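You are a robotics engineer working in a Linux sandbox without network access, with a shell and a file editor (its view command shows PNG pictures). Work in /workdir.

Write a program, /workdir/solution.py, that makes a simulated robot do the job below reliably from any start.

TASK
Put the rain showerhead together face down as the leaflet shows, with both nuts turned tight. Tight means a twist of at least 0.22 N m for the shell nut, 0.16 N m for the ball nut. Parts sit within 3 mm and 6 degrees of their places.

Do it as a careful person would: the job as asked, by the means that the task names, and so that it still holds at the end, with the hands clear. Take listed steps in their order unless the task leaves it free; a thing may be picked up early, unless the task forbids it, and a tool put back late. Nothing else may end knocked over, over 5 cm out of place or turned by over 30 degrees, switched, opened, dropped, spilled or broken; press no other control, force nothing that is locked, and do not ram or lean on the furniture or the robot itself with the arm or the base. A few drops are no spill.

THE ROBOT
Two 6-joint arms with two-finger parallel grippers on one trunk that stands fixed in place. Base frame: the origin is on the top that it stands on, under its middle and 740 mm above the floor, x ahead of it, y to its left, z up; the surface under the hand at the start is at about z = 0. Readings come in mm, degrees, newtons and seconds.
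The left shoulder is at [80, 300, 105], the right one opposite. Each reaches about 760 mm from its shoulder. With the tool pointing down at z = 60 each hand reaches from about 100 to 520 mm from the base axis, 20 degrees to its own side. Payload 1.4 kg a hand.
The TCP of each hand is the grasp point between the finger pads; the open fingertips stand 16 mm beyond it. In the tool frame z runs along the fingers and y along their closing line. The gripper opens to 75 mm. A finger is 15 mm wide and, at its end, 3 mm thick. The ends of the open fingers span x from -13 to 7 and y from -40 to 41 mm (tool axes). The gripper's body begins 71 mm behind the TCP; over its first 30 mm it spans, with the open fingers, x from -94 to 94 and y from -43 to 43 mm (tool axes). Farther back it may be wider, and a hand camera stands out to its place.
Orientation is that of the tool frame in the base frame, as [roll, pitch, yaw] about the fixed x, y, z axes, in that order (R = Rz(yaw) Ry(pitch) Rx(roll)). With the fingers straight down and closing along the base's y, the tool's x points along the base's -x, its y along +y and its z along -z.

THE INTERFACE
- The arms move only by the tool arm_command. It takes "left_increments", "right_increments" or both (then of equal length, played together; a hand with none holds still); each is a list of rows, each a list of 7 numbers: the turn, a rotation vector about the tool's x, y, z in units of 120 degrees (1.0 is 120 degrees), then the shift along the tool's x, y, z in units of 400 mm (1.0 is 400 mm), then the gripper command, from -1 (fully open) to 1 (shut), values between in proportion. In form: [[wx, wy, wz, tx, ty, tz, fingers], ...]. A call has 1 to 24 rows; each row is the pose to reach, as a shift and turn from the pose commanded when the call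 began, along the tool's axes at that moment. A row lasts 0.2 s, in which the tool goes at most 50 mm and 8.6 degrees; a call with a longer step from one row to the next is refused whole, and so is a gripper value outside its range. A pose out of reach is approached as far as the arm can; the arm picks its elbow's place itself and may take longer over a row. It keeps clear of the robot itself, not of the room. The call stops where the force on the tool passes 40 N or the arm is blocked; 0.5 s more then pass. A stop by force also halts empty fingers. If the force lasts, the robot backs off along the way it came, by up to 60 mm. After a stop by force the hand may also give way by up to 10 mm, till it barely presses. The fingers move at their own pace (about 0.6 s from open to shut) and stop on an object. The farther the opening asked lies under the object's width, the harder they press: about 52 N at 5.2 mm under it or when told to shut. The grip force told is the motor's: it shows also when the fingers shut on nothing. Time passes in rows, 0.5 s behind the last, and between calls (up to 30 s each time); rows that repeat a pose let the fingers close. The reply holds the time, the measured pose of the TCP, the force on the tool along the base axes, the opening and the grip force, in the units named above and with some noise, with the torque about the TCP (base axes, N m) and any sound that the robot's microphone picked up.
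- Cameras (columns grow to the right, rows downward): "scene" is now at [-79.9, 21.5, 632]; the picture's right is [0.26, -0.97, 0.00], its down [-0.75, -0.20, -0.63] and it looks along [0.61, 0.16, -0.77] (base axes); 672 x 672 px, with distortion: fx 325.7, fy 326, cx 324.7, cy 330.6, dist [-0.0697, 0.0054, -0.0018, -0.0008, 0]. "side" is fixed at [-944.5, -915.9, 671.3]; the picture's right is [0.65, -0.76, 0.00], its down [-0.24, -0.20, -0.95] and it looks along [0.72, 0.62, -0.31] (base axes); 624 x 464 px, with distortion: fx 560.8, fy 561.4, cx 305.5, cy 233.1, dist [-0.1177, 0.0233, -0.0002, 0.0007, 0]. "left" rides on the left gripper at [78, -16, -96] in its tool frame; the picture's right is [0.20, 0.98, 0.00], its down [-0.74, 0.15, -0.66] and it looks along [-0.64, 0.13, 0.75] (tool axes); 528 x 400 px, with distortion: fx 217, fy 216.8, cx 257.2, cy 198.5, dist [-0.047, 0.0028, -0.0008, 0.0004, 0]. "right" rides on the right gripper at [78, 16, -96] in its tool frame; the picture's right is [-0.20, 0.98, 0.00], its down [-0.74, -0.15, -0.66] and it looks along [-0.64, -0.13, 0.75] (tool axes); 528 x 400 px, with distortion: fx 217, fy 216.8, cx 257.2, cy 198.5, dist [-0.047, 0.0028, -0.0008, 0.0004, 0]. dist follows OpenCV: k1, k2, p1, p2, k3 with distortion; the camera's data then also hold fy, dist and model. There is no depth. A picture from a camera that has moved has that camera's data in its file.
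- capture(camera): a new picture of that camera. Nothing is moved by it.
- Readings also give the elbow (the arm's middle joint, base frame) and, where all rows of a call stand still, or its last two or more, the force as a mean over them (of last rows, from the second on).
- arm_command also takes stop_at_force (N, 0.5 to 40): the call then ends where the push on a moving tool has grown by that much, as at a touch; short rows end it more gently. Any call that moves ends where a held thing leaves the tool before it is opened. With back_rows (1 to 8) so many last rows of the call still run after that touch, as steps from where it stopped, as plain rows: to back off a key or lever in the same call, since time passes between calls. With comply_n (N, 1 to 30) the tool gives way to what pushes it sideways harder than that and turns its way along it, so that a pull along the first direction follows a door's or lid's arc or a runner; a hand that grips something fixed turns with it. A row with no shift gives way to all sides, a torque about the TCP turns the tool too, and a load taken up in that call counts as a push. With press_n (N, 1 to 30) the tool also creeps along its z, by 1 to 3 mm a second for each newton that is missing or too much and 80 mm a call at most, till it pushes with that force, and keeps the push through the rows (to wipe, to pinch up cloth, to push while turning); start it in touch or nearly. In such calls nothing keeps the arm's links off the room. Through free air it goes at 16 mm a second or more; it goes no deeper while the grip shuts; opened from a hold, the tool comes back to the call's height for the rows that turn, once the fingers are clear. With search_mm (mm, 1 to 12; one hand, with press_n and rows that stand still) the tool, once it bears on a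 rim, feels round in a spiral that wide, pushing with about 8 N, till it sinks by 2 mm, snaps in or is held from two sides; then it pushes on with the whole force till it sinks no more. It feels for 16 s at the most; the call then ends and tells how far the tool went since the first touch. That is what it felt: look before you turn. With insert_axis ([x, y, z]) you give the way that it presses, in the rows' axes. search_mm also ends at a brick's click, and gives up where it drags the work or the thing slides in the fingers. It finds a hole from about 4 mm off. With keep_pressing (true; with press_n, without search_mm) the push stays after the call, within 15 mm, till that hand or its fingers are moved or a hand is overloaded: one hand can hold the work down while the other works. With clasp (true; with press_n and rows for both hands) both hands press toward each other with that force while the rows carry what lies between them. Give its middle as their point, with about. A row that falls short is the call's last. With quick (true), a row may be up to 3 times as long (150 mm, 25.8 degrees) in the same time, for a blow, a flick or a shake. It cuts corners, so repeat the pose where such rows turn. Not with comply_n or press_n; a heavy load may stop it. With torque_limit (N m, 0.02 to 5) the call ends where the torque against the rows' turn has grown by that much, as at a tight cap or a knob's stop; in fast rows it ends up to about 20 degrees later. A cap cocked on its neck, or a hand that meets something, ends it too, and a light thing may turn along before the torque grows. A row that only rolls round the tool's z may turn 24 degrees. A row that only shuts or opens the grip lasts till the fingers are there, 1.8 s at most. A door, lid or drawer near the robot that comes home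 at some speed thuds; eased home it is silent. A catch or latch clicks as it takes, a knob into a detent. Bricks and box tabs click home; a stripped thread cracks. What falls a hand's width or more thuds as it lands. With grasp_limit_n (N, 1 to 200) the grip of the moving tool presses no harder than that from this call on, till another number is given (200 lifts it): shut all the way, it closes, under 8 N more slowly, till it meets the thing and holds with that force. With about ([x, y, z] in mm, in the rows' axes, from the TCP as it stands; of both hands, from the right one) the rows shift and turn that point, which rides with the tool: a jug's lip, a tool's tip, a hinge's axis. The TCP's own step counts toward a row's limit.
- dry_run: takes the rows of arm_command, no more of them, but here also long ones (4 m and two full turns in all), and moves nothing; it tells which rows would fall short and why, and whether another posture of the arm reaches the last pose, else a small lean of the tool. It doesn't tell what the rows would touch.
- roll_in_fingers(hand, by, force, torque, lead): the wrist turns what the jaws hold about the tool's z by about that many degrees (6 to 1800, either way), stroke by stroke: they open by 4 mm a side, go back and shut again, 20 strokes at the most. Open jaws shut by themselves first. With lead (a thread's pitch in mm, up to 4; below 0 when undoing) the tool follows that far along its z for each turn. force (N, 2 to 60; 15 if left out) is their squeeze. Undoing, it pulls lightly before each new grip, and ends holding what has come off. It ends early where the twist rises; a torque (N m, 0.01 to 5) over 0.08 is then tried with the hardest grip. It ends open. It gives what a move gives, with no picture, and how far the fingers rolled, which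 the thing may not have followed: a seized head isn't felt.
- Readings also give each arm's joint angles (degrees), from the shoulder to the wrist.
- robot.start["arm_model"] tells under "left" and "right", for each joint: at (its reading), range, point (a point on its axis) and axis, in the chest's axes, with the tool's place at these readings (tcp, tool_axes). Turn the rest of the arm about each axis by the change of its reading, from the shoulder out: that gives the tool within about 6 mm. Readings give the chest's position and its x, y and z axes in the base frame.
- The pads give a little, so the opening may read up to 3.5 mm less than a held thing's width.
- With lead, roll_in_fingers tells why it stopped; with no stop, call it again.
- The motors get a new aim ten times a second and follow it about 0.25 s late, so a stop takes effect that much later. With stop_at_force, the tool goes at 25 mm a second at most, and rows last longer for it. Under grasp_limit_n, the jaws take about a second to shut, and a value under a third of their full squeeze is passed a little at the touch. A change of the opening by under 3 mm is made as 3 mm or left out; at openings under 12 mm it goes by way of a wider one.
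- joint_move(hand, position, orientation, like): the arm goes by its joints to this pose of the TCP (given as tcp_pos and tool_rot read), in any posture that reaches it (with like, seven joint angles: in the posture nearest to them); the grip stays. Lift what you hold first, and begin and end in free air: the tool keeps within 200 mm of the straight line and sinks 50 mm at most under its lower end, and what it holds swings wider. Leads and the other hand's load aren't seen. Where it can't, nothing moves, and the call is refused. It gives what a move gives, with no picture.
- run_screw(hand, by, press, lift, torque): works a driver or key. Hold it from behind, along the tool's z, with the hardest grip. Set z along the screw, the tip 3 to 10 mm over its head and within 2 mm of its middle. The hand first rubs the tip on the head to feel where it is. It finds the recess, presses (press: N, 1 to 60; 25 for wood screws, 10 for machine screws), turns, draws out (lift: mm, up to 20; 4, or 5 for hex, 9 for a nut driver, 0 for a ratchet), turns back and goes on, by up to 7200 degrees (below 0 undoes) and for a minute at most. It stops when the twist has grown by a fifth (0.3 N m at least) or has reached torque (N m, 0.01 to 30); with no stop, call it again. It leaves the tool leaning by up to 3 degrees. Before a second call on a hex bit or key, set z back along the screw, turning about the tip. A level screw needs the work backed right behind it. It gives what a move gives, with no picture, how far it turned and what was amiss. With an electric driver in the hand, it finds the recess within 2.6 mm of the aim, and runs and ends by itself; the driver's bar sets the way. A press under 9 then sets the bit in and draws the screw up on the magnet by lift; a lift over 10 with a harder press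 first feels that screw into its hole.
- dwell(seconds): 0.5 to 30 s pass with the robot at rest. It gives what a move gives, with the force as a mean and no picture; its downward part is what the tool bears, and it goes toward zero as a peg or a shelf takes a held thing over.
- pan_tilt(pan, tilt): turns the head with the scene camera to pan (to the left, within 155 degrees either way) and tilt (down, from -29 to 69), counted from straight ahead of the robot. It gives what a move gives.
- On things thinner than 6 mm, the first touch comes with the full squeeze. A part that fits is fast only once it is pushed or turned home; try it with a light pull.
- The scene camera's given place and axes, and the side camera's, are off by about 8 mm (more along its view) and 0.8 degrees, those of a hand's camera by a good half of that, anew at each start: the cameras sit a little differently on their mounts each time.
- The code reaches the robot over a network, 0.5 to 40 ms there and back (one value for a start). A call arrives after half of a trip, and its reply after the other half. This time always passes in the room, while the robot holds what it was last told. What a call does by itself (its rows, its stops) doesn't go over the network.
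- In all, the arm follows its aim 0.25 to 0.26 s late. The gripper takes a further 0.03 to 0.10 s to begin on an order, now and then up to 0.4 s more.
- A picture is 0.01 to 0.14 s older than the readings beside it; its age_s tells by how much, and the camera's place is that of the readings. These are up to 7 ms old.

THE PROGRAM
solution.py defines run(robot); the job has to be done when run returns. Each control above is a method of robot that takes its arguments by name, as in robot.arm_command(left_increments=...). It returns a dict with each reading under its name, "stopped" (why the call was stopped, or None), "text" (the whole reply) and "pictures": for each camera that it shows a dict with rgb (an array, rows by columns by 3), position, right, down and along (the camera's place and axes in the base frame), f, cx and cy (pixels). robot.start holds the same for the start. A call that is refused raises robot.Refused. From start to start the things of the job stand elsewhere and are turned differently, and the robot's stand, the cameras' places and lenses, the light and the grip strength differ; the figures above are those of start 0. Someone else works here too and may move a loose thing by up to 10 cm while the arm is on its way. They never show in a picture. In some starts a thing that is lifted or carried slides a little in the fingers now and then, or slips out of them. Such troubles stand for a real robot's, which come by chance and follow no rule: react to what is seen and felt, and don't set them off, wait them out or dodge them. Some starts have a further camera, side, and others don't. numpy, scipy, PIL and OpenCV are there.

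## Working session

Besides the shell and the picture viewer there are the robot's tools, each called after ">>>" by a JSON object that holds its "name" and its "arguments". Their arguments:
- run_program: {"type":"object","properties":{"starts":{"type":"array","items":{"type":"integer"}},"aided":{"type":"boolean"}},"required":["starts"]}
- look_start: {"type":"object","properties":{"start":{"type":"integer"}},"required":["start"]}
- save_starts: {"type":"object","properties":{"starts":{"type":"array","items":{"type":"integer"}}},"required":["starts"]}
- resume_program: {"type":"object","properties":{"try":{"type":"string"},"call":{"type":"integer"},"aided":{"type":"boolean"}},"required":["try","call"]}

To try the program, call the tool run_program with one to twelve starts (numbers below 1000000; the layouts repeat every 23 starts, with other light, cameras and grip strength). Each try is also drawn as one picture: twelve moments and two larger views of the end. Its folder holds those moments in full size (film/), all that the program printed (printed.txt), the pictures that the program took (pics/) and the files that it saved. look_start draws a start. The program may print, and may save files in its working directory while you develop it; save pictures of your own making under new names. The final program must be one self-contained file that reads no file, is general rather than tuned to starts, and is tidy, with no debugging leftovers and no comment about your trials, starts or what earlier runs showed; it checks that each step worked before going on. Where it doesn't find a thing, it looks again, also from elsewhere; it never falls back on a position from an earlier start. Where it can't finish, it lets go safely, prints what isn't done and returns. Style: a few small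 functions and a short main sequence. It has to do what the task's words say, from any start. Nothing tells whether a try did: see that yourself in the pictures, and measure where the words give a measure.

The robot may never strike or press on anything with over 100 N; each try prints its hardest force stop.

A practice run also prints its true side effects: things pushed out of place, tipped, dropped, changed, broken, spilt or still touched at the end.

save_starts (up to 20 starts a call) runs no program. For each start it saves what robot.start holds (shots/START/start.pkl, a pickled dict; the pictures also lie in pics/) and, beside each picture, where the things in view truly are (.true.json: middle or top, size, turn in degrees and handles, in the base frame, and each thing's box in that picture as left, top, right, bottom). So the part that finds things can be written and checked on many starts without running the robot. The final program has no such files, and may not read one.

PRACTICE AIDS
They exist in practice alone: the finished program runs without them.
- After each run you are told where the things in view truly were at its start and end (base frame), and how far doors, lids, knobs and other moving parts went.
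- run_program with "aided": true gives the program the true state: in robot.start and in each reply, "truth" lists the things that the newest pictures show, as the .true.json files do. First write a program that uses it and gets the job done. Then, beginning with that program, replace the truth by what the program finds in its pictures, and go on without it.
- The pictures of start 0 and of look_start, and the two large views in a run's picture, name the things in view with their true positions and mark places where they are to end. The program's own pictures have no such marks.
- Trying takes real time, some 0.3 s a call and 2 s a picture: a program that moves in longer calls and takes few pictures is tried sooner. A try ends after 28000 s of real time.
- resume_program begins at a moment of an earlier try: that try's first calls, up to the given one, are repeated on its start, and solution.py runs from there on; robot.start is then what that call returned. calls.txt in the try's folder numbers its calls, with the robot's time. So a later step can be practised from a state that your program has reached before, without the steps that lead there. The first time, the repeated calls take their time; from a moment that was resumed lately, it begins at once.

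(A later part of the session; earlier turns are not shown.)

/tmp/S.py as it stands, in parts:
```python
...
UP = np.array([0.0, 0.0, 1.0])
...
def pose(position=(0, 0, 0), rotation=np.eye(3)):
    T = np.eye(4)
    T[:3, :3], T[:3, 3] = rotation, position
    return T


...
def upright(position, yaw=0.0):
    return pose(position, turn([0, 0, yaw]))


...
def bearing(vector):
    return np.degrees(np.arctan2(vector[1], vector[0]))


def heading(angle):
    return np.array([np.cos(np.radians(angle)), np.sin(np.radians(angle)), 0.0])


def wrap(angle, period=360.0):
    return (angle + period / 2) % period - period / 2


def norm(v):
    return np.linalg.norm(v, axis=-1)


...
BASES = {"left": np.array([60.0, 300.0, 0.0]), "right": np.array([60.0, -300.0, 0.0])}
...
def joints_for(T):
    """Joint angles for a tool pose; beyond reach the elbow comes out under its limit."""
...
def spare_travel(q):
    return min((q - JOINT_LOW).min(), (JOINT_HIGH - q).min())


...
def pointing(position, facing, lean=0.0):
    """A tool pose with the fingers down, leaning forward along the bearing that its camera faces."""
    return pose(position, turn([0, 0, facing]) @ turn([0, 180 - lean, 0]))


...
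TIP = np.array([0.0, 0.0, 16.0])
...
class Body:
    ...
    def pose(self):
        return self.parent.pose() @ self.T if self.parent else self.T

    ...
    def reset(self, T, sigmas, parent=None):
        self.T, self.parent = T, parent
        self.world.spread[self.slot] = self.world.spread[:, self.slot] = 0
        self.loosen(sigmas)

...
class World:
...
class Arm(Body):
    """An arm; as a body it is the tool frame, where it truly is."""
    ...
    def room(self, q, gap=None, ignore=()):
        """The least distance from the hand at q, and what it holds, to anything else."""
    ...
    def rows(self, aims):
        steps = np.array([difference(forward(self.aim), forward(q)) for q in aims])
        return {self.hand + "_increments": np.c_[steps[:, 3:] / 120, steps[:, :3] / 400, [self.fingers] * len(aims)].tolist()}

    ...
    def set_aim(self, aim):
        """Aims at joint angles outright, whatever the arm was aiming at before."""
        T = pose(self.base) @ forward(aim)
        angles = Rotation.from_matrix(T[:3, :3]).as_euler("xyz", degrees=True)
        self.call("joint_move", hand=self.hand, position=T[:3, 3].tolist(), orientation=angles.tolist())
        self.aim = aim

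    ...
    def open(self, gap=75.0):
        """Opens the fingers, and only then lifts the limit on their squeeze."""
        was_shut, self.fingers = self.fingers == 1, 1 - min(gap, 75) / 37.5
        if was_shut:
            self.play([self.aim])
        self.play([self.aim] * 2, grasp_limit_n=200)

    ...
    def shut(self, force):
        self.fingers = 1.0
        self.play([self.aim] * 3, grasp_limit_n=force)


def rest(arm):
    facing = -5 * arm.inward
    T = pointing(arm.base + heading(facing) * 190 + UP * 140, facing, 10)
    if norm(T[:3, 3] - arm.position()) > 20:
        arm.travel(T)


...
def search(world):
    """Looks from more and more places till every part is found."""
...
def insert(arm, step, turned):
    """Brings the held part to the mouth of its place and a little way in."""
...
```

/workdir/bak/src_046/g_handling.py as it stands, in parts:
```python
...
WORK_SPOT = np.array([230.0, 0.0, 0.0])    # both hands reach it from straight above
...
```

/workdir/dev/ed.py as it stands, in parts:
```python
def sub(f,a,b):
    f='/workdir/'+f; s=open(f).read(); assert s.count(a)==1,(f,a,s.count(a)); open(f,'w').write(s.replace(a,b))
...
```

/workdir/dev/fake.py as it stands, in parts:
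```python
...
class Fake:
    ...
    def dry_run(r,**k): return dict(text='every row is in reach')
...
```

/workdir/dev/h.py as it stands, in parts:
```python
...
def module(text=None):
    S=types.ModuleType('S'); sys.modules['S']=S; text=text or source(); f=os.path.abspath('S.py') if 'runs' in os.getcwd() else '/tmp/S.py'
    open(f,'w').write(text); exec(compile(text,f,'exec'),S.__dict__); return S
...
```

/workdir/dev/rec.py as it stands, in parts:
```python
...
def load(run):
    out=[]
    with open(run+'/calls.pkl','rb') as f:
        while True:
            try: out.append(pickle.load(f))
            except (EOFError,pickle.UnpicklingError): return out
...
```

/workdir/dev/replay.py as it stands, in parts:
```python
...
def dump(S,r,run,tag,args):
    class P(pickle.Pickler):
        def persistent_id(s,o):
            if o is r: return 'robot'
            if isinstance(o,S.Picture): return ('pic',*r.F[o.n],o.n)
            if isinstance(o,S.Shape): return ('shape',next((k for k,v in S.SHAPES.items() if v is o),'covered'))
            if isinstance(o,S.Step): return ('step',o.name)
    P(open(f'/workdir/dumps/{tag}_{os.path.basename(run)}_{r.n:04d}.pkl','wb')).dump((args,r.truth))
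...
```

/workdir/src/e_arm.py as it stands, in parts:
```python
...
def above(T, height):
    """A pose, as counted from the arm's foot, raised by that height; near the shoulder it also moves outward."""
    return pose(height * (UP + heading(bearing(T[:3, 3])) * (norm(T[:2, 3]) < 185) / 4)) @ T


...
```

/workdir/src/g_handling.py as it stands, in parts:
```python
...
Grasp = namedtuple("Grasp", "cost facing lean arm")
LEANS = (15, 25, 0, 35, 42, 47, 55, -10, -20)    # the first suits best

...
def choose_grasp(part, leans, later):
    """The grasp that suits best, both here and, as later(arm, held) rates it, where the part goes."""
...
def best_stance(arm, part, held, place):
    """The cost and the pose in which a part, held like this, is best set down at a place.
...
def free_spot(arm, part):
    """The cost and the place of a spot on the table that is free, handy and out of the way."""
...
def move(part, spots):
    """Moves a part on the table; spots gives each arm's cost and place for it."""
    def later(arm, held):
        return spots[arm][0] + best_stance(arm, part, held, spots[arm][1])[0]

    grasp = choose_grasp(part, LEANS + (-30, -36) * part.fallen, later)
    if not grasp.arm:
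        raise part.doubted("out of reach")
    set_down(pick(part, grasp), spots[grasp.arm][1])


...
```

```bash
cd /workdir/dev && ./T 059_120 605 800 220 | head -90; cat fake.py | head -80
```

```text
 606 707 >inspect L back_shell back_shell
 609 708 look L faplat:0.65/1
 609 708 look R #faplat:0.36/3
 609 708 look L
 609 708 find_in_place back_shell back_shell [0] (0.56,0.86,0.21) TRUE r 0.0 z [14.0, 49.0] y174 t0 plate [230.0, -3.0] y154
 609 708 CHECKPOINT 609 shell nut
 609 708 >fit shell_nut shell_nut
 610 708 choose_grasp shell_nut (15,25,0,35,-10) . = (8.86,4.31,15,L) [1]
 610 708 >take_hold shell_nut (8.86,4.31,15,L)
 612 714 travel R [249.3 -316.6 140. ] [2] [1.2 0.7 -0.2]
 616 718 travel L [213.2 224.5 56. ] [4] [1.5 -2.2 1.8]
 618 719 look L bajoin:0.77/1
 618 719 look L #shnut:0.12/0/c0.0
 618 719 look L #shnut:0.12/1/c0.0
 618 719 FORGET shell nut: est [208.3 228.6 5.2] tilt 0.0 true [133 271 5] y-74 t0
 618 719 CHECKPOINT 618 dump
 618 719 !take_hold Trouble('the shell nut is not where it was')
 618 719 >recover . shell_nut
 622 724 travel L [249.3 316.6 140. ] [2] [-0.2 1.3 0.7]
 625 724 look S bashel:0.78/4
 627 724 look S baseat:0.85/0 fllimi:0.81/0
 627 724 FOUND shell nut: est [132.7 271.9 5.1] tilt 0.0 true [133 271 5] y-74 t0
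 627 724 >search .
 627 724 >fit shell_nut shell_nut
 683 724 choose_grasp shell_nut (15,25,0,35,-10) . = (200,0,0,None) [56]
 683 724 >move shell_nut .
 770 724 choose_grasp shell_nut (15,25,0,35,42) . = (200,0,0,None) [87]
 770 724 FORGET shell nut: est [132.7 271.9 5.1] tilt 0.0 true [133 271 5] y-74 t0
 770 724 CHECKPOINT 770 dump
 770 724 !move Trouble('the shell nut is out of reach')
 770 724 >recover . shell_nut
 774 732 look S bashel:0.73/4
 776 732 look S baseat:0.85/0 fllimi:0.86/0
 776 732 FOUND shell nut: est [132.8 272.2 5.1] tilt 0.0 true [133 271 5] y-74 t0
 776 732 >search .
 776 732 >fit shell_nut shell_nut

"offline smoke test: ideal robot, truth-based matches. usage: fake.py START [drop probability]"
import sys; sys.path.insert(0,'/workdir/dev')
from h import *
from lays import layout
full=__import__(os.environ.get('PROG','full')); S=full.S; globals().update({k:v for k,v in vars(S).items() if k[0]!='_'})
s=int(sys.argv[1]); P=float(sys.argv[2]) if sys.argv[2:] else 0; rng=np.random.default_rng(s); ST={t.name:t for t in STEPS}
class Fake:
    class Refused(Exception): pass
    def __init__(r):
        r.start=pickle.load(open(f'/workdir/shots/{s}/start.pkl','rb')); r.t=0
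        r.T={h:pose(r.start[h+'_tcp_pos'],Rotation.from_euler('xyz',r.start[h+'_tool_rot'],degrees=True).as_matrix()) for h in BASES}; r.aim=dict(r.T)
        r.gap={h:75. for h in BASES}; r.held={h:None for h in BASES}; L=layout(s)
        if not any(t['name']=='ball nut' for t in L): L=L+[dict(name='ball nut',centre=[560,560,0],yaw=0)]
        r.P=[types.SimpleNamespace(name=t['name'],T=upright(np.array(t['centre'])*[1,1,0],t['yaw']),n=0) for t in L]
    def reply(r,**k):
        r.t+=1; d=dict(clock=r.t,stopped=None,text='clock',truth=[dict(name=p.name,centre=apply(p.T,SHAPES[p.name].middle).round().tolist(),yaw=bearing(p.T[:3,0]),tilt=0,foot_top_z=[round(p.T[2,3])]) for p in r.P],**k)
        for h in BASES: d.update({h+'_tcp_pos':r.T[h][:3,3],h+'_tool_rot':Rotation.from_matrix(r.T[h][:3,:3]).as_euler('xyz',degrees=True),h+'_finger_gap':r.gap[h],h+'_gripper_force':5.,h+'_wrist_force':[0,0,0.],h+'_moment':[0,0,0.]})
        return d
    def go(r,h,T):
        r.aim[h]=T; q0,a=(joints_for(pose(-BASES[h])@X) for X in(r.T[h],T)); f=FRICTION+BINDING*abs(gravity_torques(a)); p=r.held[h]
        if p and 'nut' in p.name and p.n>3 and p.T[2,3]>40: f[5]+=4.5
        r.T[h]=pose(BASES[h])@forward(np.clip(q0,a-f,a+f))
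        if p: p.T=r.T[h]@p.rel
    def drop(r,h):
        p=r.held[h]; r.held[h]=None; pl=r.P[0].T; X=inverse(pl)@p.T
        if p.name in ST and abs(norm(X[:2,3])-ST[p.name].beside)<9:
            t=ST[p.name]; p.T=pl@nearest_place(t,X,t.release if t.torque and p.n<=3 or 'seal' in p.name else t.seat)
        else:
            sh=SHAPES[p.name]; c=apply(p.T,sh.middle); A=(0,*TILTS.get(p.name,()))
            if c[2]>50 and A[1:]: p.T=sh.resting(c,rng.choice(A[1:]),rng.random()*360); print('fell',p.name,round(tilt(p.T)),round(bearing(p.T[:3,2])),c.round())
            elif tilt(p.T)>45: p.T=sh.resting(c,min(A,key=lambda a:abs(a-tilt(p.T))),bearing(p.T[:3,2])); print('laid',p.name,round(bearing(p.T[:3,2])),c.round())
            else: p.T=upright(c*[1,1,0],bearing(p.T[:3,0]))
    def arm_command(r,**k):
        for h in BASES:
            A=last=r.aim[h]
            for row in np.array(k.get(h+'_increments',[])):
                T=nudged(A,np.r_[row[3:6]*400,row[:3]*120]); d=difference(last,T); last=T; m=3 if k.get('quick') else 1
                if norm(d[:3])>50*m or norm(d[3:])>8.6*m: raise r.Refused(f'long step {d}')
                r.go(h,T); g=(1-row[6])*37.5
                if r.held[h] and (g>r.gap[h] or rng.random()<P and norm(d[:3])>10 and norm((T-r.P[0].T)[:2,3])>130): r.drop(h)
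                if not r.held[h]:
                    for p in r.P[::-1]:
                        G_=GRIPS[p.name]
                        if g<G_.width<r.gap[h] and norm(apply(p.T,UP*G_.height)-apply(r.T[h],TIP+[0,G_.beside,0]))<10: r.held[h]=p; p.n+=1; p.rel=inverse(r.T[h])@p.T; g=G_.width-1; break
                        if g==0 and norm(apply(p.T,UP*SHAPES[p.name].height)-apply(r.T[h],TIP))<30: p.T[:2,3]=apply(r.T[h],TIP)[:2]
                        if 'seal' in p.name and p.T[2,3]>30 and 27<g<31 and apply(T,TIP)[2]<40: p.T[2,3]=26
                    r.gap[h]=g
        return r.reply()
    def joint_move(r,hand,position,orientation): r.go(hand,pose(position,Rotation.from_euler('xyz',orientation,degrees=True).as_matrix())); return r.reply()
    def pan_tilt(r,**k): return r.reply()
    def dwell(r,**k): return r.reply()
    def dry_run(r,**k): return dict(text='every row is in reach')
    def capture(r,camera): return r.reply(pictures={camera:r.start['pictures'][camera]})
F=Fake(); real=S.World.match; patches0=S.patches
def match(w,pic,cam,part,*a,**k):
    if rng.random()<.1: real(w,pic,cam,part,*a,**k)
    E,H=part.seen_from(cam); C=H@w.spread@H.T; p=min((p for p in F.P if p.name==part.name),key=lambda p:norm((p.T-part.pose())[:3,3])); T=inverse(cam.pose())@p.T
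    if not pic.shows(T[None,:3,3],-10)[0]: return None
    per=part.shape.period; y=bearing((inverse(T)@E)[:3,0]); T=T@upright(0,y-wrap(y,per) if per else y); d=difference(E,T); su=d@np.linalg.solve(C+np.eye(6)*.5,d); ok=su<25
    return types.SimpleNamespace(T=T,information=np.diag([9,9,9,1,1,per>0]),tug=np.zeros(6),marks=part.shape.marks,surprise=su,agreement=.9 if ok else .1,colour=1.,good=ok)
def patches(eye,part):
    if rng.random()<.1: patches0(eye,part)
    return [(1,apply(p.T,part.shape.middle)) for p in F.P if p.name==part.name and (p is F.P[0] or norm((p.T-F.P[0].T)[:2,3])>60)]
S.World.match=match; S.patches=patches; pr=S.Arm.pressing; S.Arm.pressing=lambda *a:pr(*a)*.01
os.makedirs(f'/tmp/fake/{s}',exist_ok=True); os.chdir(f'/tmp/fake/{s}'); full.run(F)
L=open('trace.txt').read(); print(s,'done',sum('True' in l for l in L.split('\n') if ' END ' in l),L.split('\n')[-2]); print(L[L.index('Traceback'):].split(' END ')[0][-700:] if 'Traceback' in L else '',end='')
```

```bash
cd /workdir && cat src/b_shapes.py | sed -n 1,216p
```

```text
from a_geometry import *

# ------------------------------------------------------------------ shapes
# A mark is a short piece of something visible: its point, its direction and its look.

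EDGE, BRIGHT_LINE, DARK_LINE = 0, 1, 2


def circle(radius, z, look=EDGE, centre=(0, 0, 0), span=360):
    count = int(min(radius * span / 180 + 10, 60))
    a = np.radians((np.arange(count) + 0.5) / count * span - span / 2)
    points = np.c_[radius * np.cos(a), radius * np.sin(a), z + 0 * a] + centre
    return np.c_[points, -np.sin(a), np.cos(a), 0 * a, look + 0 * a]


def stroke(start, end, count, look=EDGE):
    start, end = np.array([start, end], float)
    points = start + np.outer((np.arange(count) + 0.5) / count, end - start)
    return np.c_[points, np.tile([*unit(end - start), look], (count, 1))]


def dot(radius, angle, z):
    point = heading(angle) * radius + UP * z
    return np.vstack([stroke(point - axis, point + axis, 1, DARK_LINE) for axis in np.eye(3)[:2]])


def mirrored(*marks):
    return np.vstack([np.vstack(marks) * [1, side, 1, 1, side, 1, 1] for side in (1, -1)])


def sixfold(*marks):
    m = np.vstack(marks)
    turns = [turn([0, 0, 60 * k]) for k in range(6)]
    return np.vstack([np.c_[m[:, :3] @ R, m[:, 3:6] @ R, m[:, 6]] for R in turns])


class Block:
    """A convex solid."""

    def __init__(self, corners):
        self.corners = np.array(corners, float)
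        self.planes = np.unique(ConvexHull(self.corners).equations.round(4), axis=0)

    def hides(self, points, eye, margin=2.0):
        near, far = (p @ self.planes[:, :3].T + self.planes[:, 3] - margin for p in (points, eye))
        crossing = near / (near - far + 1e-9)
        enters = np.where(near > far, crossing, 0).max(1, initial=0)
        return enters < np.where(near > far, 1, crossing).min(1, initial=1)


class Balls:
    """A solid made of balls (x, y, z, radius)."""

    def __init__(self, balls):
        self.balls = balls

    def hides(self, points, eye):
        balls = self.balls[norm(self.balls[:, :3] - eye) > 190]
        centres, rays = balls[:, :3] - eye, unit(points - eye)
        along = np.clip(rays @ centres.T, 0, norm(points - eye)[:, None])
        return np.any(norm(along[..., None] * rays[:, None] - centres) < balls[:, 3], axis=1)


class Shape:
    """A turned part, from its profile of (radius, height), with the origin under its middle.

    Its marks are the profile's corners unless others are given; fine ones show only from near by.
    """

    def __init__(self, profile, colour=None, marks=None, extra=(), fine=(), slab=None, period=0):
        self.profile = np.array(profile, float)
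        self.colour, self.fine, self.slab, self.period = colour, fine, slab, period
        corners = [circle(r, z) for r, z in profile if r > 0]
        self.marks = np.vstack([*(marks or corners), *extra])
        self.radius = max(norm(self.marks[:, :2]).max(), self.profile[:, 0].max())
        self.height = self.profile[:, 1].max()
        self.tiers = [(self.radius, min(self.height, 13)), *[(r, z) for r, z in profile if z > 13]]
        self.middle = UP * self.height / 2
        self.extent = np.hypot(self.radius, self.height / 2)
        section = np.zeros((320, 320), np.uint8)
        cv2.fillPoly(section, [np.int32(self.profile * 4 + [0, 4])], 1)
        self.section = cv2.erode(section, np.ones((3, 3))) > 0
        steps = np.diff(self.profile, axis=0)
        self.walls = np.array([[*(start + step * (k + 0.5) / count), *unit(step[::-1] * [1, -1])]
                               for start, step in zip(self.profile, steps)
                               for count in [int(norm(step) / 3.14) + 1] for k in range(count)])
        self.points = self.surface()

    def hides(self, points, eye):
        hidden = self.slab.hides(points, eye, -0.3) if self.slab else np.zeros(len(points), bool)
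        rays = unit(eye - points)
        along = np.sum((self.middle - points) * rays, axis=1)
        half = np.sqrt(np.maximum(self.extent ** 2 + along ** 2 - norm(self.middle - points) ** 2, 0))
        near = (half > 0) & (along + half > 0)
        steps = np.linspace(np.maximum(along - half, 0.7), along + half, int(self.extent * 0.6) + 12).T[near]
        x, y, z = np.moveaxis(points[near, None] + steps[..., None] * rays[near, None], 2, 0)
        cells = np.clip([z * 4 + 4.5, np.sqrt(x * x + y * y) * 4 + 0.5], 0, 319).astype(int)
        hidden[near] |= self.section[tuple(cells)].any(1)
        return hidden

    def outline(self, eye):
        """The marks, and the lines along which the outer walls turn away from the eye."""
        r, z, out, up = self.walls[self.walls[:, 2] > 0.1].T
        cosine = (out * r + up * (z - eye[2])) / (out * norm(eye[:2]) + 1e-9)
        marks = [self.marks, *(self.fine if norm(eye) < 220 else ())]
        for side in (1, -1):
            a = np.arctan2(eye[1], eye[0]) + side * np.arccos(np.clip(cosine, -1, 1))
            points = np.c_[r * np.cos(a), r * np.sin(a), z]
            along = unit(np.cross(np.c_[out * np.cos(a), out * np.sin(a), up], points - eye))
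            marks.append(np.c_[points, along, EDGE + 0 * a][np.abs(cosine) < 1])
        return np.vstack(marks)

    def resting(self, place, angle=0, direction=0):
        """Its pose on the table with the middle over a place, tilted by an angle toward a direction."""
        R = turn([0, 0, direction]) @ turn([0, angle, 0])
        lowest = (self.profile @ R[2, ::2]).min() * (angle > 0)
        return pose((place - R @ self.middle) * [1, 1, 0] - UP * lowest, R)

    def surface(self):
        points = np.vstack([circle(r, z)[::3, :3] for r, z in self.walls[:, :2]])
        if self.slab:
            top = self.slab.corners[self.slab.corners[:, 2] > 0]
            points = np.vstack([points[::3], top * [0.5, 0.5, 1], top * [0.85, 0.85, 1]])
        return points[::len(points) // 120 + 1]


def ring(inner, outer, bottom, top, colour):
    return Shape([(inner, bottom), (outer, bottom), (outer, top), (inner, top)], colour)


def face_plate(covered=False):
    rows = [(35, 11), (46, 17), (56, 7), (56, 20), (65, 10), (65, 21)]
    sector = sixfold(mirrored(*[dot(r, angle, 3.3) for r, angle in rows]), dot(46, 0, 3.3), dot(65, 0, 3.3),
                     stroke(heading(30) * 30 + UP * 8.6, heading(30) * 68 + UP * 8.6, 6, BRIGHT_LINE))
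    face = [sector, circle(73.7, 12.9, BRIGHT_LINE), circle(26.3, 8.9, BRIGHT_LINE), circle(13, 3.3), circle(13, 46.1)]
    profile = [(0, 0), (75, 0), (75, 13), (72, 13), (72, 3), (13, 3), (13, 76), (10, 76), (10, 70), (0, 70)]
    return Shape(profile, marks=[circle(12.5, 75.6), circle(10.1, 75.5)], extra=face * (not covered), period=60 * (not covered))


def nozzle_pad():
    """The origin is under the boss and x points to the plate's rim."""
    inner, outer = np.array([-19.8, 13.4, 0]), np.array([13, 32.5, 0])
    marks = [circle(3.8, 19.5)]
    for z in (0.8, 8.4):
        arc = circle(70, z, centre=(-47.7, 0, 0), span=54)[::2]
        marks += [arc, mirrored(stroke(inner + UP * z, outer + UP * z, 9),
                                stroke(inner + UP * z, inner * [1, 0, 0] + UP * z, 3))]
    plan = np.vstack([arc[:, :3] * [1, 1, 0], inner, outer, inner * [1, -1, 0], outer * [1, -1, 0]])
    slab = Block(np.vstack([plan + UP * 0.8, plan + UP * 8.4]))
    return Shape([(3, 8), (6.2, 8), (6.2, 18), (3.8, 19.5)], "blue", marks, slab=slab, period=360)


def spreader_disc():
    holes = sixfold(circle(7.9, 4.3, centre=(48, 0, 0)))
    profile = [(13.5, 1.4), (69.0, 1.4), (69.0, 4.0), (19.8, 4.0), (19.8, 14.1), (13.5, 14.1)]
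    return Shape(profile, "white", extra=[holes], period=60)


def back_shell():
    dome = [(21 + 54 * k, 23.4 - (23.4 - 5.0) * k ** 2.6) for k in np.linspace(1, 0, 19)]
    profile = [(72, 0), (75, 0), *dome, (21, 34.3), (13.3, 34.3), (13.3, 20)]
    return Shape(profile, marks=[circle(75.1, 5.0), circle(21, 23.4), circle(21, 34.3), circle(13.3, 34.3)])


def flow_limiter():
    groove = [circle(6.1, 11.6), circle(3.0, 11.6)]
    return Shape([(0, 0.5), (8.9, 0.5), (8.9, 11.2), (0, 11.2)], "green", fine=groove)


def ball_joint():
    ball = [(12.3 * np.sin(a), 8.3 - 12.3 * np.cos(a)) for a in np.radians(np.arange(48, 141, 13))]
    profile = [(0, 0), *ball, (8, 20.6), (10.2, 20.6), (10.2, 38), (7.0, 38.6), (7.0, 30), (0, 30)]
    return Shape(profile, marks=[circle(10.2, 20.6), circle(9.7, 38.6), circle(7.0, 38.6)])


def ball_nut():
    profile = [(14, 0), (17.4, 0), (17.4, 31), (11.0, 31.8), (11.0, 29), (14, 29)]
    return Shape(profile, marks=[circle(17.4, -0.2), circle(17.3, 30.9), circle(11.0, 31.8)], fine=[circle(14.8, -0.2)])


SHAPES = {
    "face plate": face_plate(),
    "jet ring": ring(13.6, 23.9, 0.4, 8.3, "black"),
    "nozzle pad": nozzle_pad(),
    "spreader disc": spreader_disc(),
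    "stem seal": ring(13.5, 18.9, 0.7, 7.6, "red"),
    "back shell": back_shell(),
    "shell nut": ring(13.4, 20.9, 0.5, 10.3, "brass"),
    "flow limiter": flow_limiter(),
    "ball seat": ring(9.4, 12.8, 0.3, 9.2, "yellow"),
    "ball joint": ball_joint(),
    "ball nut": ball_nut(),
    "inlet strainer": Shape([(0, 0.6), (6.3, 0.6), (6.3, 7.9), (9.5, 7.9), (9.5, 15.3), (6.0, 15.3), (0, 15.3)], "orange"),
}
# The plate's ribs hide what lies lower between them, and its inner rim drowns the edges next to it.
RIBS = Shape([(13, 0), (72, 0), (72, 9), (28, 9), (28, 16), (24.2, 14.5), (24.2, 9), (13, 9)])

# The gripper in the tool frame; a finger's y counts from its inner face.
FINGER = np.array([(x, y, z) for z, back, front, thick in
                   [(16, -5, 6, 3), (6, -16, 6, 4), (-42, -55, 7, 20), (-64, -94, 7, 22)]
                   for x in (back, front) for y in (0, thick)])
FINGERS = {side: Block(FINGER * [1, side, 1]) for side in (1, -1)}
FINGER_EDGES = np.vstack([stroke((5.7, 3.5, 12.3), (6.1, 7.6, -12), 10), stroke((6.1, 7.6, -12), (6.4, 14.9, -30), 8),
                          stroke((-16.5, 0.6, 6), (-33.6, 0.6, -20), 10), stroke((5.7, 1.3, 15.6), (5.7, 2.3, 15.6), 3)])
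PALM = Block([(x, y, z) for x in (-85, -5) for y in (-45, 45) for z in (-55, -90)])
TIP = np.array([0.0, 0.0, 16.0])


def gripper_balls(gap, camera_side):
    """Balls (x, y, z, radius) that cover the fingers, the palm, the wrist and the camera."""
    finger = [(0, 2, 11, 5), (-4, 3, 0, 9), (-3, 5, -16, 10), (-20, 5, -16, 10), (-6, 9, -35, 14),
              (-35, 2, -21, 3), (-43, 2, -31, 3), (-52, 2, -42, 3),
              (-32, 9, -35, 14), (-6, 10, -55, 15), (-32, 10, -55, 15), (-58, 10, -55, 15), (-82, 10, -66, 15)]
    fingers = [(x, side * (y + gap / 2), z, r) for x, y, z, r in finger for side in (1, -1)]
    return np.array(fingers + [(-44, 0, -100, 45), (-44, 0, -160, 45), (15, 0, -120, 15), (45, 0, -115, 18),
                               (87, 16 * camera_side, -106, 23)])
```

```bash
cd /workdir && cat dev/full.py dev/build.py; cat solution.py; ls dev; cat dev/drops.py
```

```text
"whole job with tracing; dev/ck.txt names a checkpoint to go on from"
from h import *
S=module()
def run(robot):
    r=hook(S,robot); ck=open('/workdir/dev/ck.txt').read().strip(); co=S.carry_out; t0=time.time()
    def c(w,step):
        G.w=w; checkpoint(w,step.name); return co(w,step)
    S.carry_out=c
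    try:
        if ck:
            ck,*n=ck.split(); w=restore('/workdir/runs/'+ck)
            for step in S.STEPS[len(w.done):][:int(n[0]) if n else 99]:
                if not c(w,step): break
        else: S.run(r)
        r.pan_tilt(pan=0,tilt=60); r.capture(camera='scene')
    except Exception: say(traceback.format_exc())
    for p in G.w.parts[1:] if hasattr(G,'w') else []: say('END',p,p in G.w.done,rel(p))
    say('TIME real',time.time()-t0,'cpu',time.process_time())
"writes the self-contained solution.py; with 'full' the traced one"
import sys,re
sys.path.insert(0,'/workdir/dev')
if sys.argv[1:]: text=f"import sys; sys.path.insert(0,'/workdir/dev')\nfrom {sys.argv[1]} import run\n"
else:
    from h import source
    text=source()
open('/workdir/solution.py','w').write(text)
import sys; sys.path.insert(0,'/workdir/dev')
from full import run
T
__pycache__
backdrops.pkl
base.py
bd.py
bd2.py
bias.py
bias2.py
both.py
build.py
cal1.py
cal2.py
cal3.py
cal4.py
cal_0.pkl
cal_1.pkl
cal_10.pkl
cal_22.pkl
cal_3.pkl
cal_5.pkl
cal_8.pkl
ck.txt
closes.py
collect.py
crops.py
d1.py
d2.py
d3.py
dips.py
dn.py
dots.py
drift.py
drops.py
ed.py
ex2.py
ex3.py
exd.py
exv.py
fake.py
fine.py
fip.py
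fip2.py
fip3.py
fr2.py
fr3.py
frp.py
full.py
geo.py
grips.pkl
h.py
jetr.py
jets.py
jetx.py
jneg.py
jr.py
kin.py
last.sh
lays.py
lead.py
lie.py
lie2.py
lie3.py
lie4.py
lim.py
lk.py
miss.py
mix.py
mot.py
mounts.py
moved.py
mv.py
neg.py
obs.py
ov.py
plan.py
plan2.py
plot.py
presses.py
probe.pkl
probe2.pkl
probe2.py
pulse.npy
r71.py
raw.py
rec.py
refeed.py
refeed2.py
regains.py
replay.py
see.py
selfc.py
slips.py
slips2.py
sm.py
spin.py
sq.py
sq2.py
sq3.py
strikes.py
sv.py
tex.py
tilt.py
tops.py
tops2.py
v1.py
weak.pkl
weak.py
ws.py
x1.py
x2.py
x3.py
x4.py
x5.py
"practice: lets parts fall on the way to the plate and takes pictures of how they lie"
from h import *
S=module(); globals().update({k:v for k,v in vars(S).items() if k[0]!='_' and k!='run'})
def drop(w,name,rng):
    step=next(s for s in STEPS if s.name==name); part=next_part(w,step)
    arm=S.fetch(part,step); turned=best_turn(arm,part,part.T,step)[1]
    rows=arm.rows; follow=arm.follow; st=dict(k=0,at=999)
    def fo(path,*a,**k):
        far=[i for i,q in enumerate(path) if norm((arm.pose_at(q)[:3,3]-WORK_SPOT)[:2])>60]
        st.update(k=0,at=rng.integers(1,max(far,default=3)+2)); arm.rows=ro; return follow(path,*a,**k)
    def ro(aims):
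        d=rows(aims)
        for row in d[arm.hand+'_increments']:
            st['k']+=1
            if st['k']>st['at']: row[6]=arm.fingers=1-(GRIPS[name].width+4)/37.5
        return d
    arm.follow=fo
    try: arm.travel(holding(arm,place_at(w,step,turned,max(step.mouth+15,90)).dot(np.eye(4)) if step.host=='face plate' else upright(WORK_SPOT+UP*(step.mouth+15),bearing(w.plate.T[:3,0])+turned))[0])
    except Trouble: pass
    del arm.follow,arm.rows
    arm.open(); arm.load=None; part.forget(); S.empty_hands(w,step)
    return part,step
def run(robot):
    r=hook(S,robot); w=G.w=World(); w.head=Head(w,r); w.arms=[Arm(w,r,h) for h in BASES]; rng=np.random.default_rng(int(os.getcwd().split('start')[-1].split('/')[-1]))
    for i,s in enumerate(STEPS): STEPS[i]=s._replace(host='face plate')
    for k in range(3):
        try:
            if k: S.recover(w,STEPS[0])
            if w.table is None: S.survey(w)
            set_up(w); break
        except Trouble: pass
    for name in ('ball joint','inlet strainer','flow limiter','ball nut','spreader disc'):
        dropped=False; step=next(s for s in STEPS if s.name==name); part=next_part(w,step)
        for k in range(5):
            try:
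                if k: S.recover(w,step)
                S.make_ready(part)
                if not dropped:
                    drop(w,name,rng); dropped=True; w.head.pan(5); w.head.look(); t=true(part); say('LANDED',name,t and str((t['centre'],t['tilt']))); continue
                if tilt(part.pose())>3: S.put_aside(part)
                say('RESULT',k,cmp(part)); break
            except Trouble as e: say('TROUBLE',str(e))
            except Exception: say(traceback.format_exc())
    S.empty_hands(w,step)
```

```bash
cd /workdir && ls runs/059_start120 | head -40; sed -n 625,632p runs/059_start120/calls.txt | cut -c1-200; cat dev/rec.py; df -h /workdir | tail -1
```

```text
S.py
calls.pkl
calls.txt
ck_0.pkl
ck_166.pkl
ck_213.pkl
ck_249.pkl
ck_293.pkl
ck_340.pkl
ck_380.pkl
ck_417.pkl
ck_488.pkl
ck_563.pkl
ck_609.pkl
dump_1070.pkl
dump_618.pkl
dump_770.pkl
dump_921.pkl
film
film.png
pics
printed.txt
solution.py
trace.txt
625 725.5 s capture
626 726.6 s pan_tilt
627 726.6 s capture
628 726.8 s dry_run
629 726.8 s dry_run
630 726.9 s dry_run
631 726.9 s dry_run
632 726.9 s dry_run
"""dev only: wraps the robot and logs every call"""
import pickle, time
class Rec:
    def __init__(s,robot):
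        s._r=robot; s.start=robot.start; s.Refused=robot.Refused; s.n=0; s.truth=robot.start.get('truth')
        s.f=open('calls.pkl','wb'); s.t0=time.time(); s.note('start',s._slim(robot.start))
    def _slim(s,r):
        d={k:v for k,v in r.items() if k!='pictures'}
        d['pictures']={c:{k:v for k,v in p.items() if k!='rgb'} for c,p in r.get('pictures',{}).items()}
        return d
    def note(s,tag,data):
        pickle.dump(dict(n=s.n,name=tag,data=data,t=time.time()-s.t0),s.f); s.f.flush()
    def __getattr__(s,name):
        fn=getattr(s._r,name)
        def call(**kw):
            s.n+=1
            r=fn(**kw)
            if r.get('truth') is not None: s.truth=r['truth']
            s.note(name,dict(args=kw,reply=s._slim(r)))
            for p in r.get('pictures',{}).values(): p['n']=s.n
            return r
        return call
def load(run):
    out=[]
    with open(run+'/calls.pkl','rb') as f:
        while True:
            try: out.append(pickle.load(f))
            except (EOFError,pickle.UnpicklingError): return out
def pics(run,want=None):
    "pictures with the last readings before them"
    import cv2,glob,os
    files=sorted(glob.glob(run+'/pics/*.png'),key=lambda f:int(os.path.basename(f).split('_')[0])); files=[f for f in files if not os.path.basename(f).startswith('000_')]
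    L=load(run); last=L[0]['data']; out=[]; hist=[last]; tag=None; files=files[-sum(e['name']=='capture' for e in L):]
    for e in L[1:]:
        if e['name']=='tag': tag=e['data']
        if not isinstance(e['data'],dict) or 'reply' not in e['data']: continue
        r=e['data']['reply']
        if 'clock' in r: last=r; hist.append(r)
        if e['name']=='capture':
            c=e['data']['args']['camera']; p=dict(r['pictures'][c]); p['n']=e['n']
            f=files[len(out)]; assert c in os.path.basename(f)
            if want is None or want(e['n'],tag,c): p['rgb']=cv2.imread(f)[...,::-1].copy()
            out.append(dict(cam=c,pic=p,read=last,hist=hist[-12:],file=f,truth=r.get('truth'),n=e['n'],tag=tag))
    return out
/dev/vda        252G   27G   55G  33% /
```

```bash
cd /workdir && cat > dev/probe3.py <<'E'
"how near to its own foot and to the mast the robot lets the hand come"
from h import *
S=module(); globals().update({k:v for k,v in vars(S).items() if k[0]!='_' and k!='run'})
def run(robot):
    w=World(); w.arms=[Arm(w,robot,h) for h in BASES]; a=w.arms[0]; out=[]
    a.set_aim(a.q-[0,4,0,0,0,0]); rest(a)
    R=np.linspace(165,50,24)
    for gap in (62,0):
        a.open(gap) if gap else a.shut(20)
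        for swing in (-22,30):
            if gap: st=[(tw,l,0) for tw in (0,45,-45,75,-75,105,-105) for l in (25,0,-20,-36)]
            else: st=[(0,l,ro) for ro in (90,-90) for l in (0,-15,-30,-45)]
            for tw,l,ro in st:
                qs=[joints_for(pointing(heading(swing)*r+UP*8,swing+tw,l)@upright(0,ro)@pose(-TIP)) for r in R]
                try: t=robot.dry_run(**a.rows(qs))['text']
                except robot.Refused as e: t='REF '+str(e)
                out.append((gap,swing,tw,l,ro,t,[(spare_travel(q),a.room(q,gap,w.arms)) for q in qs]))
    pickle.dump(out,open('/workdir/dev/probe3.pkl','wb'))
E
python dev/build.py probe3
```

```text
(no output)
```

>>> {"name": "run_program", "arguments": {"starts": [120]}}

```text
start 120: the program ran to its end; ended at 10 s after 77 calls; force stops 0; side effects: none; picture: runs/060_start120/film.png
truly, at the start (base frame, mm): face plate middle [339.0, 66.0, 38.0], turned 174.0 degrees; nozzle pad middle [489.0, 117.0, 10.0], turned -169.0 degrees; nozzle pad middle [308.0, -93.0, 10.0], turned 104.0 degrees; nozzle pad middle [516.0, -262.0, 10.0], turned 154.0 degrees; nozzle pad middle [489.0, 312.0, 10.0], turned 132.0 degrees; nozzle pad middle [448.0, -151.0, 10.0], turned -139.0 degrees; nozzle pad middle [328.0, -189.0, 10.0], turned 113.0 degrees; jet ring middle [144.0, 25.0, 4.0], turned -153.0 degrees; spreader disc middle [326.0, 288.0, 7.0], turned 5.0 degrees; stem seal middle [461.0, -52.0, 4.0], turned 166.0 degrees; back shell middle [262.0, 530.0, 17.0], turned -84.0 degrees; flow limiter middle [210.0, -152.0, 6.0], turned -37.0 degrees; ball seat middle [117.0, -128.0, 5.0], turned -9.0 degrees; ball joint middle [454.0, 199.0, 20.0], turned 158.0 degrees; inlet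 strainer middle [249.0, 657.0, 8.0], turned 82.0 degrees; shell nut middle [209.0, 228.0, 5.0], turned -73.0 degrees
truly, at the end (base frame, mm): face plate middle [339.0, 66.0, 38.0], turned 174.0 degrees; nozzle pad middle [489.0, 117.0, 10.0], turned -169.0 degrees; nozzle pad middle [308.0, -93.0, 10.0], turned 104.0 degrees; nozzle pad middle [516.0, -262.0, 10.0], turned 154.0 degrees; nozzle pad middle [489.0, 312.0, 10.0], turned 132.0 degrees; nozzle pad middle [448.0, -151.0, 10.0], turned -139.0 degrees; nozzle pad middle [328.0, -189.0, 10.0], turned 113.0 degrees; jet ring middle [144.0, 25.0, 4.0], turned -153.0 degrees; spreader disc middle [326.0, 288.0, 7.0], turned 5.0 degrees; stem seal middle [461.0, -52.0, 4.0], turned 166.0 degrees; back shell middle [262.0, 530.0, 17.0], turned -84.0 degrees; flow limiter middle [210.0, -152.0, 6.0], turned -37.0 degrees; ball seat middle [117.0, -128.0, 5.0], turned -9.0 degrees; ball joint middle [454.0, 199.0, 20.0], turned 158.0 degrees; inlet strainer middle [249.0, 657.0, 8.0], turned 82.0 degrees; shell nut middle [209.0, 228.0, 5.0], turned -73.0 degrees
```

```bash
cd /workdir/dev && python -c "
import pickle,re,numpy as np
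O=pickle.load(open('probe3.pkl','rb')); R=np.linspace(165,50,24)
print(O[0][5]); print(O[5][5]); print(O[30][5])
"
```

```text
left hand would fall short: row 1, 2, 3, 4, 5, 6, 7, 8, 9, 10, 11, 12, 13, 14, 15, 16, 17, 18, 19, 20, 21, 22, 23, 24 (row 1: the arm would meet the robot's body; short by 78.0 mm and 16.0 degrees; no clear posture reaches the last pose from here)
left hand would fall short: row 15, 16, 17, 18, 19, 20, 21, 22, 23, 24 (row 15: the arm would meet the robot's body; short by 5.0 mm and 0.0 degrees; no clear posture reaches the last pose from here)
left hand would fall short: row 12, 13, 14, 15, 16, 17, 18, 19, 20, 21, 22, 23, 24 (row 12: the arm would meet the robot's body; short by 6.0 mm and 0.0 degrees; no clear posture reaches the last pose from here)
```

```bash
cd /workdir/dev && python -c "
import pickle,re,numpy as np
O=pickle.load(open('probe3.pkl','rb')); R=np.linspace(165,50,24)
for gap,sw,tw,l,ro,t,m in O:
    k=re.search(r'\(row (\d+): ([^;]*)',t); m=np.array(m)
    mine=[R[i] for i in range(24) if (m[:i+1,0]>1).all() and (m[:i+1,1]>0).all()]
    sp=[R[i] for i in range(24) if (m[:i+1,0]>1).all()]
    if sw<0 or not gap: print(gap,sw,tw,l,ro,'first bad r',R[int(k[1])-1] if k else None,k[2][-22:] if k else t[:30],'| mine ok to',min(mine,default=None),'joints',min(sp,default=None))
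"
```

```text
62 -22 0 25 0 first bad r 165.0  meet the robot's body | mine ok to None joints 50.0
62 -22 0 0 0 first bad r 155.0  meet the robot's body | mine ok to None joints 50.0
62 -22 0 -20 0 first bad r 110.0  meet the robot's body | mine ok to 130.0 joints 50.0
62 -22 0 -36 0 first bad r 75.0  meet the robot's body | mine ok to 110.0 joints 50.0
62 -22 45 25 0 first bad r 125.0  meet the robot's body | mine ok to 120.0 joints 50.0
62 -22 45 0 0 first bad r 95.0  meet the robot's body | mine ok to 95.0 joints 50.0
62 -22 45 -20 0 first bad r 55.0  meet the robot's body | mine ok to 80.0 joints 50.0
62 -22 45 -36 0 first bad r 50.0  meet the robot's body | mine ok to 75.0 joints 50.0
62 -22 -45 25 0 first bad r 120.0  meet the robot's body | mine ok to 120.0 joints 50.0
62 -22 -45 0 0 first bad r 115.0  meet the robot's body | mine ok to 130.0 joints 50.0
62 -22 -45 -20 0 first bad r 110.0  meet the robot's body | mine ok to 125.0 joints 50.0
62 -22 -45 -36 0 first bad r 90.0  meet the robot's body | mine ok to 115.0 joints 50.0
62 -22 75 25 0 first bad r 125.0  meet the robot's body | mine ok to 120.0 joints 55.0
62 -22 75 0 0 first bad r 120.0  meet the robot's body | mine ok to 115.0 joints 50.0
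62 -22 75 -20 0 first bad r 95.0  meet the robot's body | mine ok to 95.0 joints 50.0
62 -22 75 -36 0 first bad r 70.0  meet the robot's body | mine ok to 80.0 joints 50.0
62 -22 -75 25 0 first bad r 120.0  meet the robot's body | mine ok to 120.0 joints 55.0
62 -22 -75 0 0 first bad r 115.0  meet the robot's body | mine ok to 115.0 joints 50.0
62 -22 -75 -20 0 first bad r 100.0  meet the robot's body | mine ok to 95.0 joints 50.0
62 -22 -75 -36 0 first bad r 105.0  meet the robot's body | mine ok to 100.0 joints 50.0
62 -22 105 25 0 first bad r 160.0 (1 is at the shoulder) | mine ok to None joints None
62 -22 105 0 0 first bad r 125.0  meet the robot's body | mine ok to 120.0 joints 50.0
62 -22 105 -20 0 first bad r 120.0  meet the robot's body | mine ok to 115.0 joints 50.0
62 -22 105 -36 0 first bad r 115.0  meet the robot's body | mine ok to 105.0 joints 50.0
62 -22 -105 25 0 first bad r 155.0 (1 is at the shoulder) | mine ok to None joints None
62 -22 -105 0 0 first bad r 125.0  meet the robot's body | mine ok to 120.0 joints 50.0
62 -22 -105 -20 0 first bad r 145.0  meet the robot's body | mine ok to 115.0 joints 50.0
62 -22 -105 -36 0 first bad r 145.0  meet the robot's body | mine ok to 105.0 joints 50.0
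0 -22 0 0 90 first bad r 100.0  meet the robot's body | mine ok to 100.0 joints 50.0
0 -22 0 -15 90 first bad r 75.0  meet the robot's body | mine ok to 70.0 joints 50.0
0 -22 0 -30 90 first bad r 55.0  meet the robot's body | mine ok to 50.0 joints 50.0
0 -22 0 -45 90 first bad r None every row is in reach | mine ok to 50.0 joints 50.0
0 -22 0 0 -90 first bad r 105.0  meet the robot's body | mine ok to 100.0 joints 50.0
0 -22 0 -15 -90 first bad r 80.0  meet the robot's body | mine ok to 70.0 joints 50.0
0 -22 0 -30 -90 first bad r 55.0  meet the robot's body | mine ok to 50.0 joints 50.0
0 -22 0 -45 -90 first bad r None every row is in reach | mine ok to 50.0 joints 50.0
0 30 0 0 90 first bad r 100.0  meet the robot's body | mine ok to 100.0 joints 50.0
0 30 0 -15 90 first bad r 75.0  meet the robot's body | mine ok to 70.0 joints 50.0
0 30 0 -30 90 first bad r 50.0  meet the robot's body | mine ok to 50.0 joints 50.0
0 30 0 -45 90 first bad r None every row is in reach | mine ok to 50.0 joints 50.0
0 30 0 0 -90 first bad r 105.0  meet the robot's body | mine ok to 100.0 joints 50.0
0 30 0 -15 -90 first bad r 80.0  meet the robot's body | mine ok to 70.0 joints 50.0
0 30 0 -30 -90 first bad r 60.0  meet the robot's body | mine ok to 50.0 joints 50.0
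0 30 0 -45 -90 first bad r 50.0  meet the robot's body | mine ok to 50.0 joints 50.0
```

```bash
cd /workdir && cat dev/ed.py && python - <<'E'
import sys; sys.path.insert(0,'dev')
from ed import sub
sub('src/g_handling.py','LEANS = (15, 25, 0, 35, 42, 47, 55, -10, -20) ','LEANS = (15, 25, 0, 35, 42, 47, 55, -10, -20, -30, -36) ')
sub('src/g_handling.py','LEANS + (-30, -36) * part.fallen','LEANS')
sub('src/e_arm.py','''    return pose(height * (UP + heading(bearing(T[:3, 3])) * (norm(T[:2, 3]) < 185) / 4)) @ T''','''    outward = (norm(T[:2, 3]) < 185) / 4 + (norm(T[:2, 3]) < 115) / 2
    return pose(height * (UP + heading(bearing(T[:3, 3])) * outward)) @ T''')
E
cat > dev/probe4.py <<'E'
"maps where near the bases and the mast a part can be taken"
from h import *
S=module(); globals().update({k:v for k,v in vars(S).items() if k[0]!='_' and k!='run'})
def run(robot):
    n=int(os.getcwd().split('start')[-1]); f=open('map.txt','w')
    w=World(); w.arms=[Arm(w,robot,h) for h in BASES]
    for a in w.arms: a.set_aim(a.q-[0,4,0,0,0,0]); rest(a)
    w.plate.reset(upright(WORK_SPOT),np.zeros(6)); w.plate.known=True
    for name in [('shell nut','flow limiter','back shell'),('ball joint','nozzle pad')][n%2]:
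        p=next(p for p in w.parts if p.name==name); rad=p.shape.radius*(.6 if p.shape.slab else 1)
        for post,swings in ((BASES['left'],(-120,-80,-30,30,100)),(np.zeros(3),(0,30,60,90))):
            for sw in swings:
                line=[]
                for r in (52,62,75,90):
                    x=post+heading(sw)*(r+rad); p.reset(upright(x),np.zeros(6)); p.known=True
                    if norm(x-WORK_SPOT)<75+rad: continue
                    spots={a:free_spot(a,p) for a in w.arms}
                    g=choose_grasp(p,LEANS,lambda a,held:spots[a][0]+best_stance(a,p,held,spots[a][1])[0])
                    line.append(f'r{r+rad:.0f}: '+(f'{g.cost:.0f} {g.arm.hand[0]} tw{wrap(g.facing-bearing(x-g.arm.base)):.0f} l{g.lean}' if g.arm else 'NONE'))
                print(name,post[1],sw,' | '.join(line),file=f,flush=True)
        p.known=False
E
python dev/build.py probe4
```

```text
def sub(f,a,b):
    f='/workdir/'+f; s=open(f).read(); assert s.count(a)==1,(f,a,s.count(a)); open(f,'w').write(s.replace(a,b))
def between(f,a,b,new):
    "replaces from the start of a up to the start of b (or the end)"
    f='/workdir/'+f; s=open(f).read(); i=s.index(a); j=s.index(b,i+1) if b else len(s); open(f,'w').write(s[:i]+new+s[j:])
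```

>>> {"name": "run_program", "arguments": {"starts": [120,121]}}

```text
start 120: the program ran to its end; ended at 123 s after 4130 calls; force stops 0; side effects: none; picture: runs/061_start120/film.png
truly, at the start (base frame, mm): face plate middle [339.0, 66.0, 38.0], turned 174.0 degrees; nozzle pad middle [489.0, 117.0, 10.0], turned -169.0 degrees; nozzle pad middle [308.0, -93.0, 10.0], turned 104.0 degrees; nozzle pad middle [516.0, -262.0, 10.0], turned 154.0 degrees; nozzle pad middle [489.0, 312.0, 10.0], turned 132.0 degrees; nozzle pad middle [448.0, -151.0, 10.0], turned -139.0 degrees; nozzle pad middle [328.0, -189.0, 10.0], turned 113.0 degrees; jet ring middle [144.0, 25.0, 4.0], turned -153.0 degrees; spreader disc middle [326.0, 288.0, 7.0], turned 5.0 degrees; stem seal middle [461.0, -52.0, 4.0], turned 166.0 degrees; back shell middle [262.0, 530.0, 17.0], turned -84.0 degrees; flow limiter middle [210.0, -152.0, 6.0], turned -37.0 degrees; ball seat middle [117.0, -128.0, 5.0], turned -9.0 degrees; ball joint middle [454.0, 199.0, 20.0], turned 158.0 degrees; inlet strainer middle [249.0, 657.0, 8.0], turned 82.0 degrees; shell nut middle [209.0, 228.0, 5.0], turned -73.0 degrees
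truly, at the end (base frame, mm): face plate middle [339.0, 66.0, 38.0], turned 174.0 degrees; nozzle pad middle [489.0, 117.0, 10.0], turned -169.0 degrees; nozzle pad middle [308.0, -93.0, 10.0], turned 104.0 degrees; nozzle pad middle [516.0, -262.0, 10.0], turned 154.0 degrees; nozzle pad middle [489.0, 312.0, 10.0], turned 132.0 degrees; nozzle pad middle [448.0, -151.0, 10.0], turned -139.0 degrees; nozzle pad middle [328.0, -189.0, 10.0], turned 113.0 degrees; jet ring middle [144.0, 25.0, 4.0], turned -153.0 degrees; spreader disc middle [326.0, 288.0, 7.0], turned 5.0 degrees; stem seal middle [461.0, -52.0, 4.0], turned 166.0 degrees; back shell middle [262.0, 530.0, 17.0], turned -84.0 degrees; flow limiter middle [210.0, -152.0, 6.0], turned -37.0 degrees; ball seat middle [117.0, -128.0, 5.0], turned -9.0 degrees; ball joint middle [454.0, 199.0, 20.0], turned 158.0 degrees; inlet strainer middle [249.0, 657.0, 8.0], turned 82.0 degrees; shell nut middle [209.0, 228.0, 5.0], turned -73.0 degrees

start 121: the program ran to its end; ended at 234 s after 4312 calls; force stops 0; side effects: none; picture: runs/061_start121/film.png
truly, at the start (base frame, mm): face plate middle [488.0, 188.0, 38.0], turned -99.0 degrees; nozzle pad middle [327.0, 4.0, 10.0], turned -144.0 degrees; nozzle pad middle [216.0, -334.0, 10.0], turned 85.0 degrees; nozzle pad middle [402.0, -297.0, 10.0], turned 170.0 degrees; nozzle pad middle [446.0, -128.0, 10.0], turned 64.0 degrees; nozzle pad middle [317.0, 157.0, 10.0], turned -137.0 degrees; nozzle pad middle [551.0, 44.0, 10.0], turned 4.0 degrees; jet ring middle [199.0, 54.0, 4.0], turned 114.0 degrees; spreader disc middle [304.0, 400.0, 7.0], turned 87.0 degrees; stem seal middle [228.0, -230.0, 4.0], turned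 -77.0 degrees; back shell middle [589.0, 484.0, 17.0], turned 158.0 degrees; flow limiter middle [287.0, -83.0, 6.0], turned -168.0 degrees; ball seat middle [275.0, -158.0, 5.0], turned -74.0 degrees; ball joint middle [323.0, 250.0, 20.0], turned -70.0 degrees; inlet strainer middle [151.0, 593.0, 8.0], turned -164.0 degrees; shell nut middle [197.0, 220.0, 5.0], turned 1.0 degrees
truly, at the end (base frame, mm): face plate middle [488.0, 188.0, 38.0], turned -99.0 degrees; nozzle pad middle [327.0, 4.0, 10.0], turned -144.0 degrees; nozzle pad middle [216.0, -334.0, 10.0], turned 85.0 degrees; nozzle pad middle [402.0, -297.0, 10.0], turned 170.0 degrees; nozzle pad middle [446.0, -128.0, 10.0], turned 64.0 degrees; nozzle pad middle [317.0, 157.0, 10.0], turned -137.0 degrees; nozzle pad middle [551.0, 44.0, 10.0], turned 4.0 degrees; jet ring middle [199.0, 54.0, 4.0], turned 114.0 degrees; spreader disc middle [304.0, 400.0, 7.0], turned 87.0 degrees; stem seal middle [228.0, -230.0, 4.0], turned -77.0 degrees; back shell middle [589.0, 484.0, 17.0], turned 158.0 degrees; flow limiter middle [287.0, -83.0, 6.0], turned -168.0 degrees; ball seat middle [275.0, -158.0, 5.0], turned -74.0 degrees; ball joint middle [323.0, 250.0, 20.0], turned -70.0 degrees; inlet strainer middle [151.0, 593.0, 8.0], turned -164.0 degrees; shell nut middle [197.0, 220.0, 5.0], turned 1.0 degrees
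```

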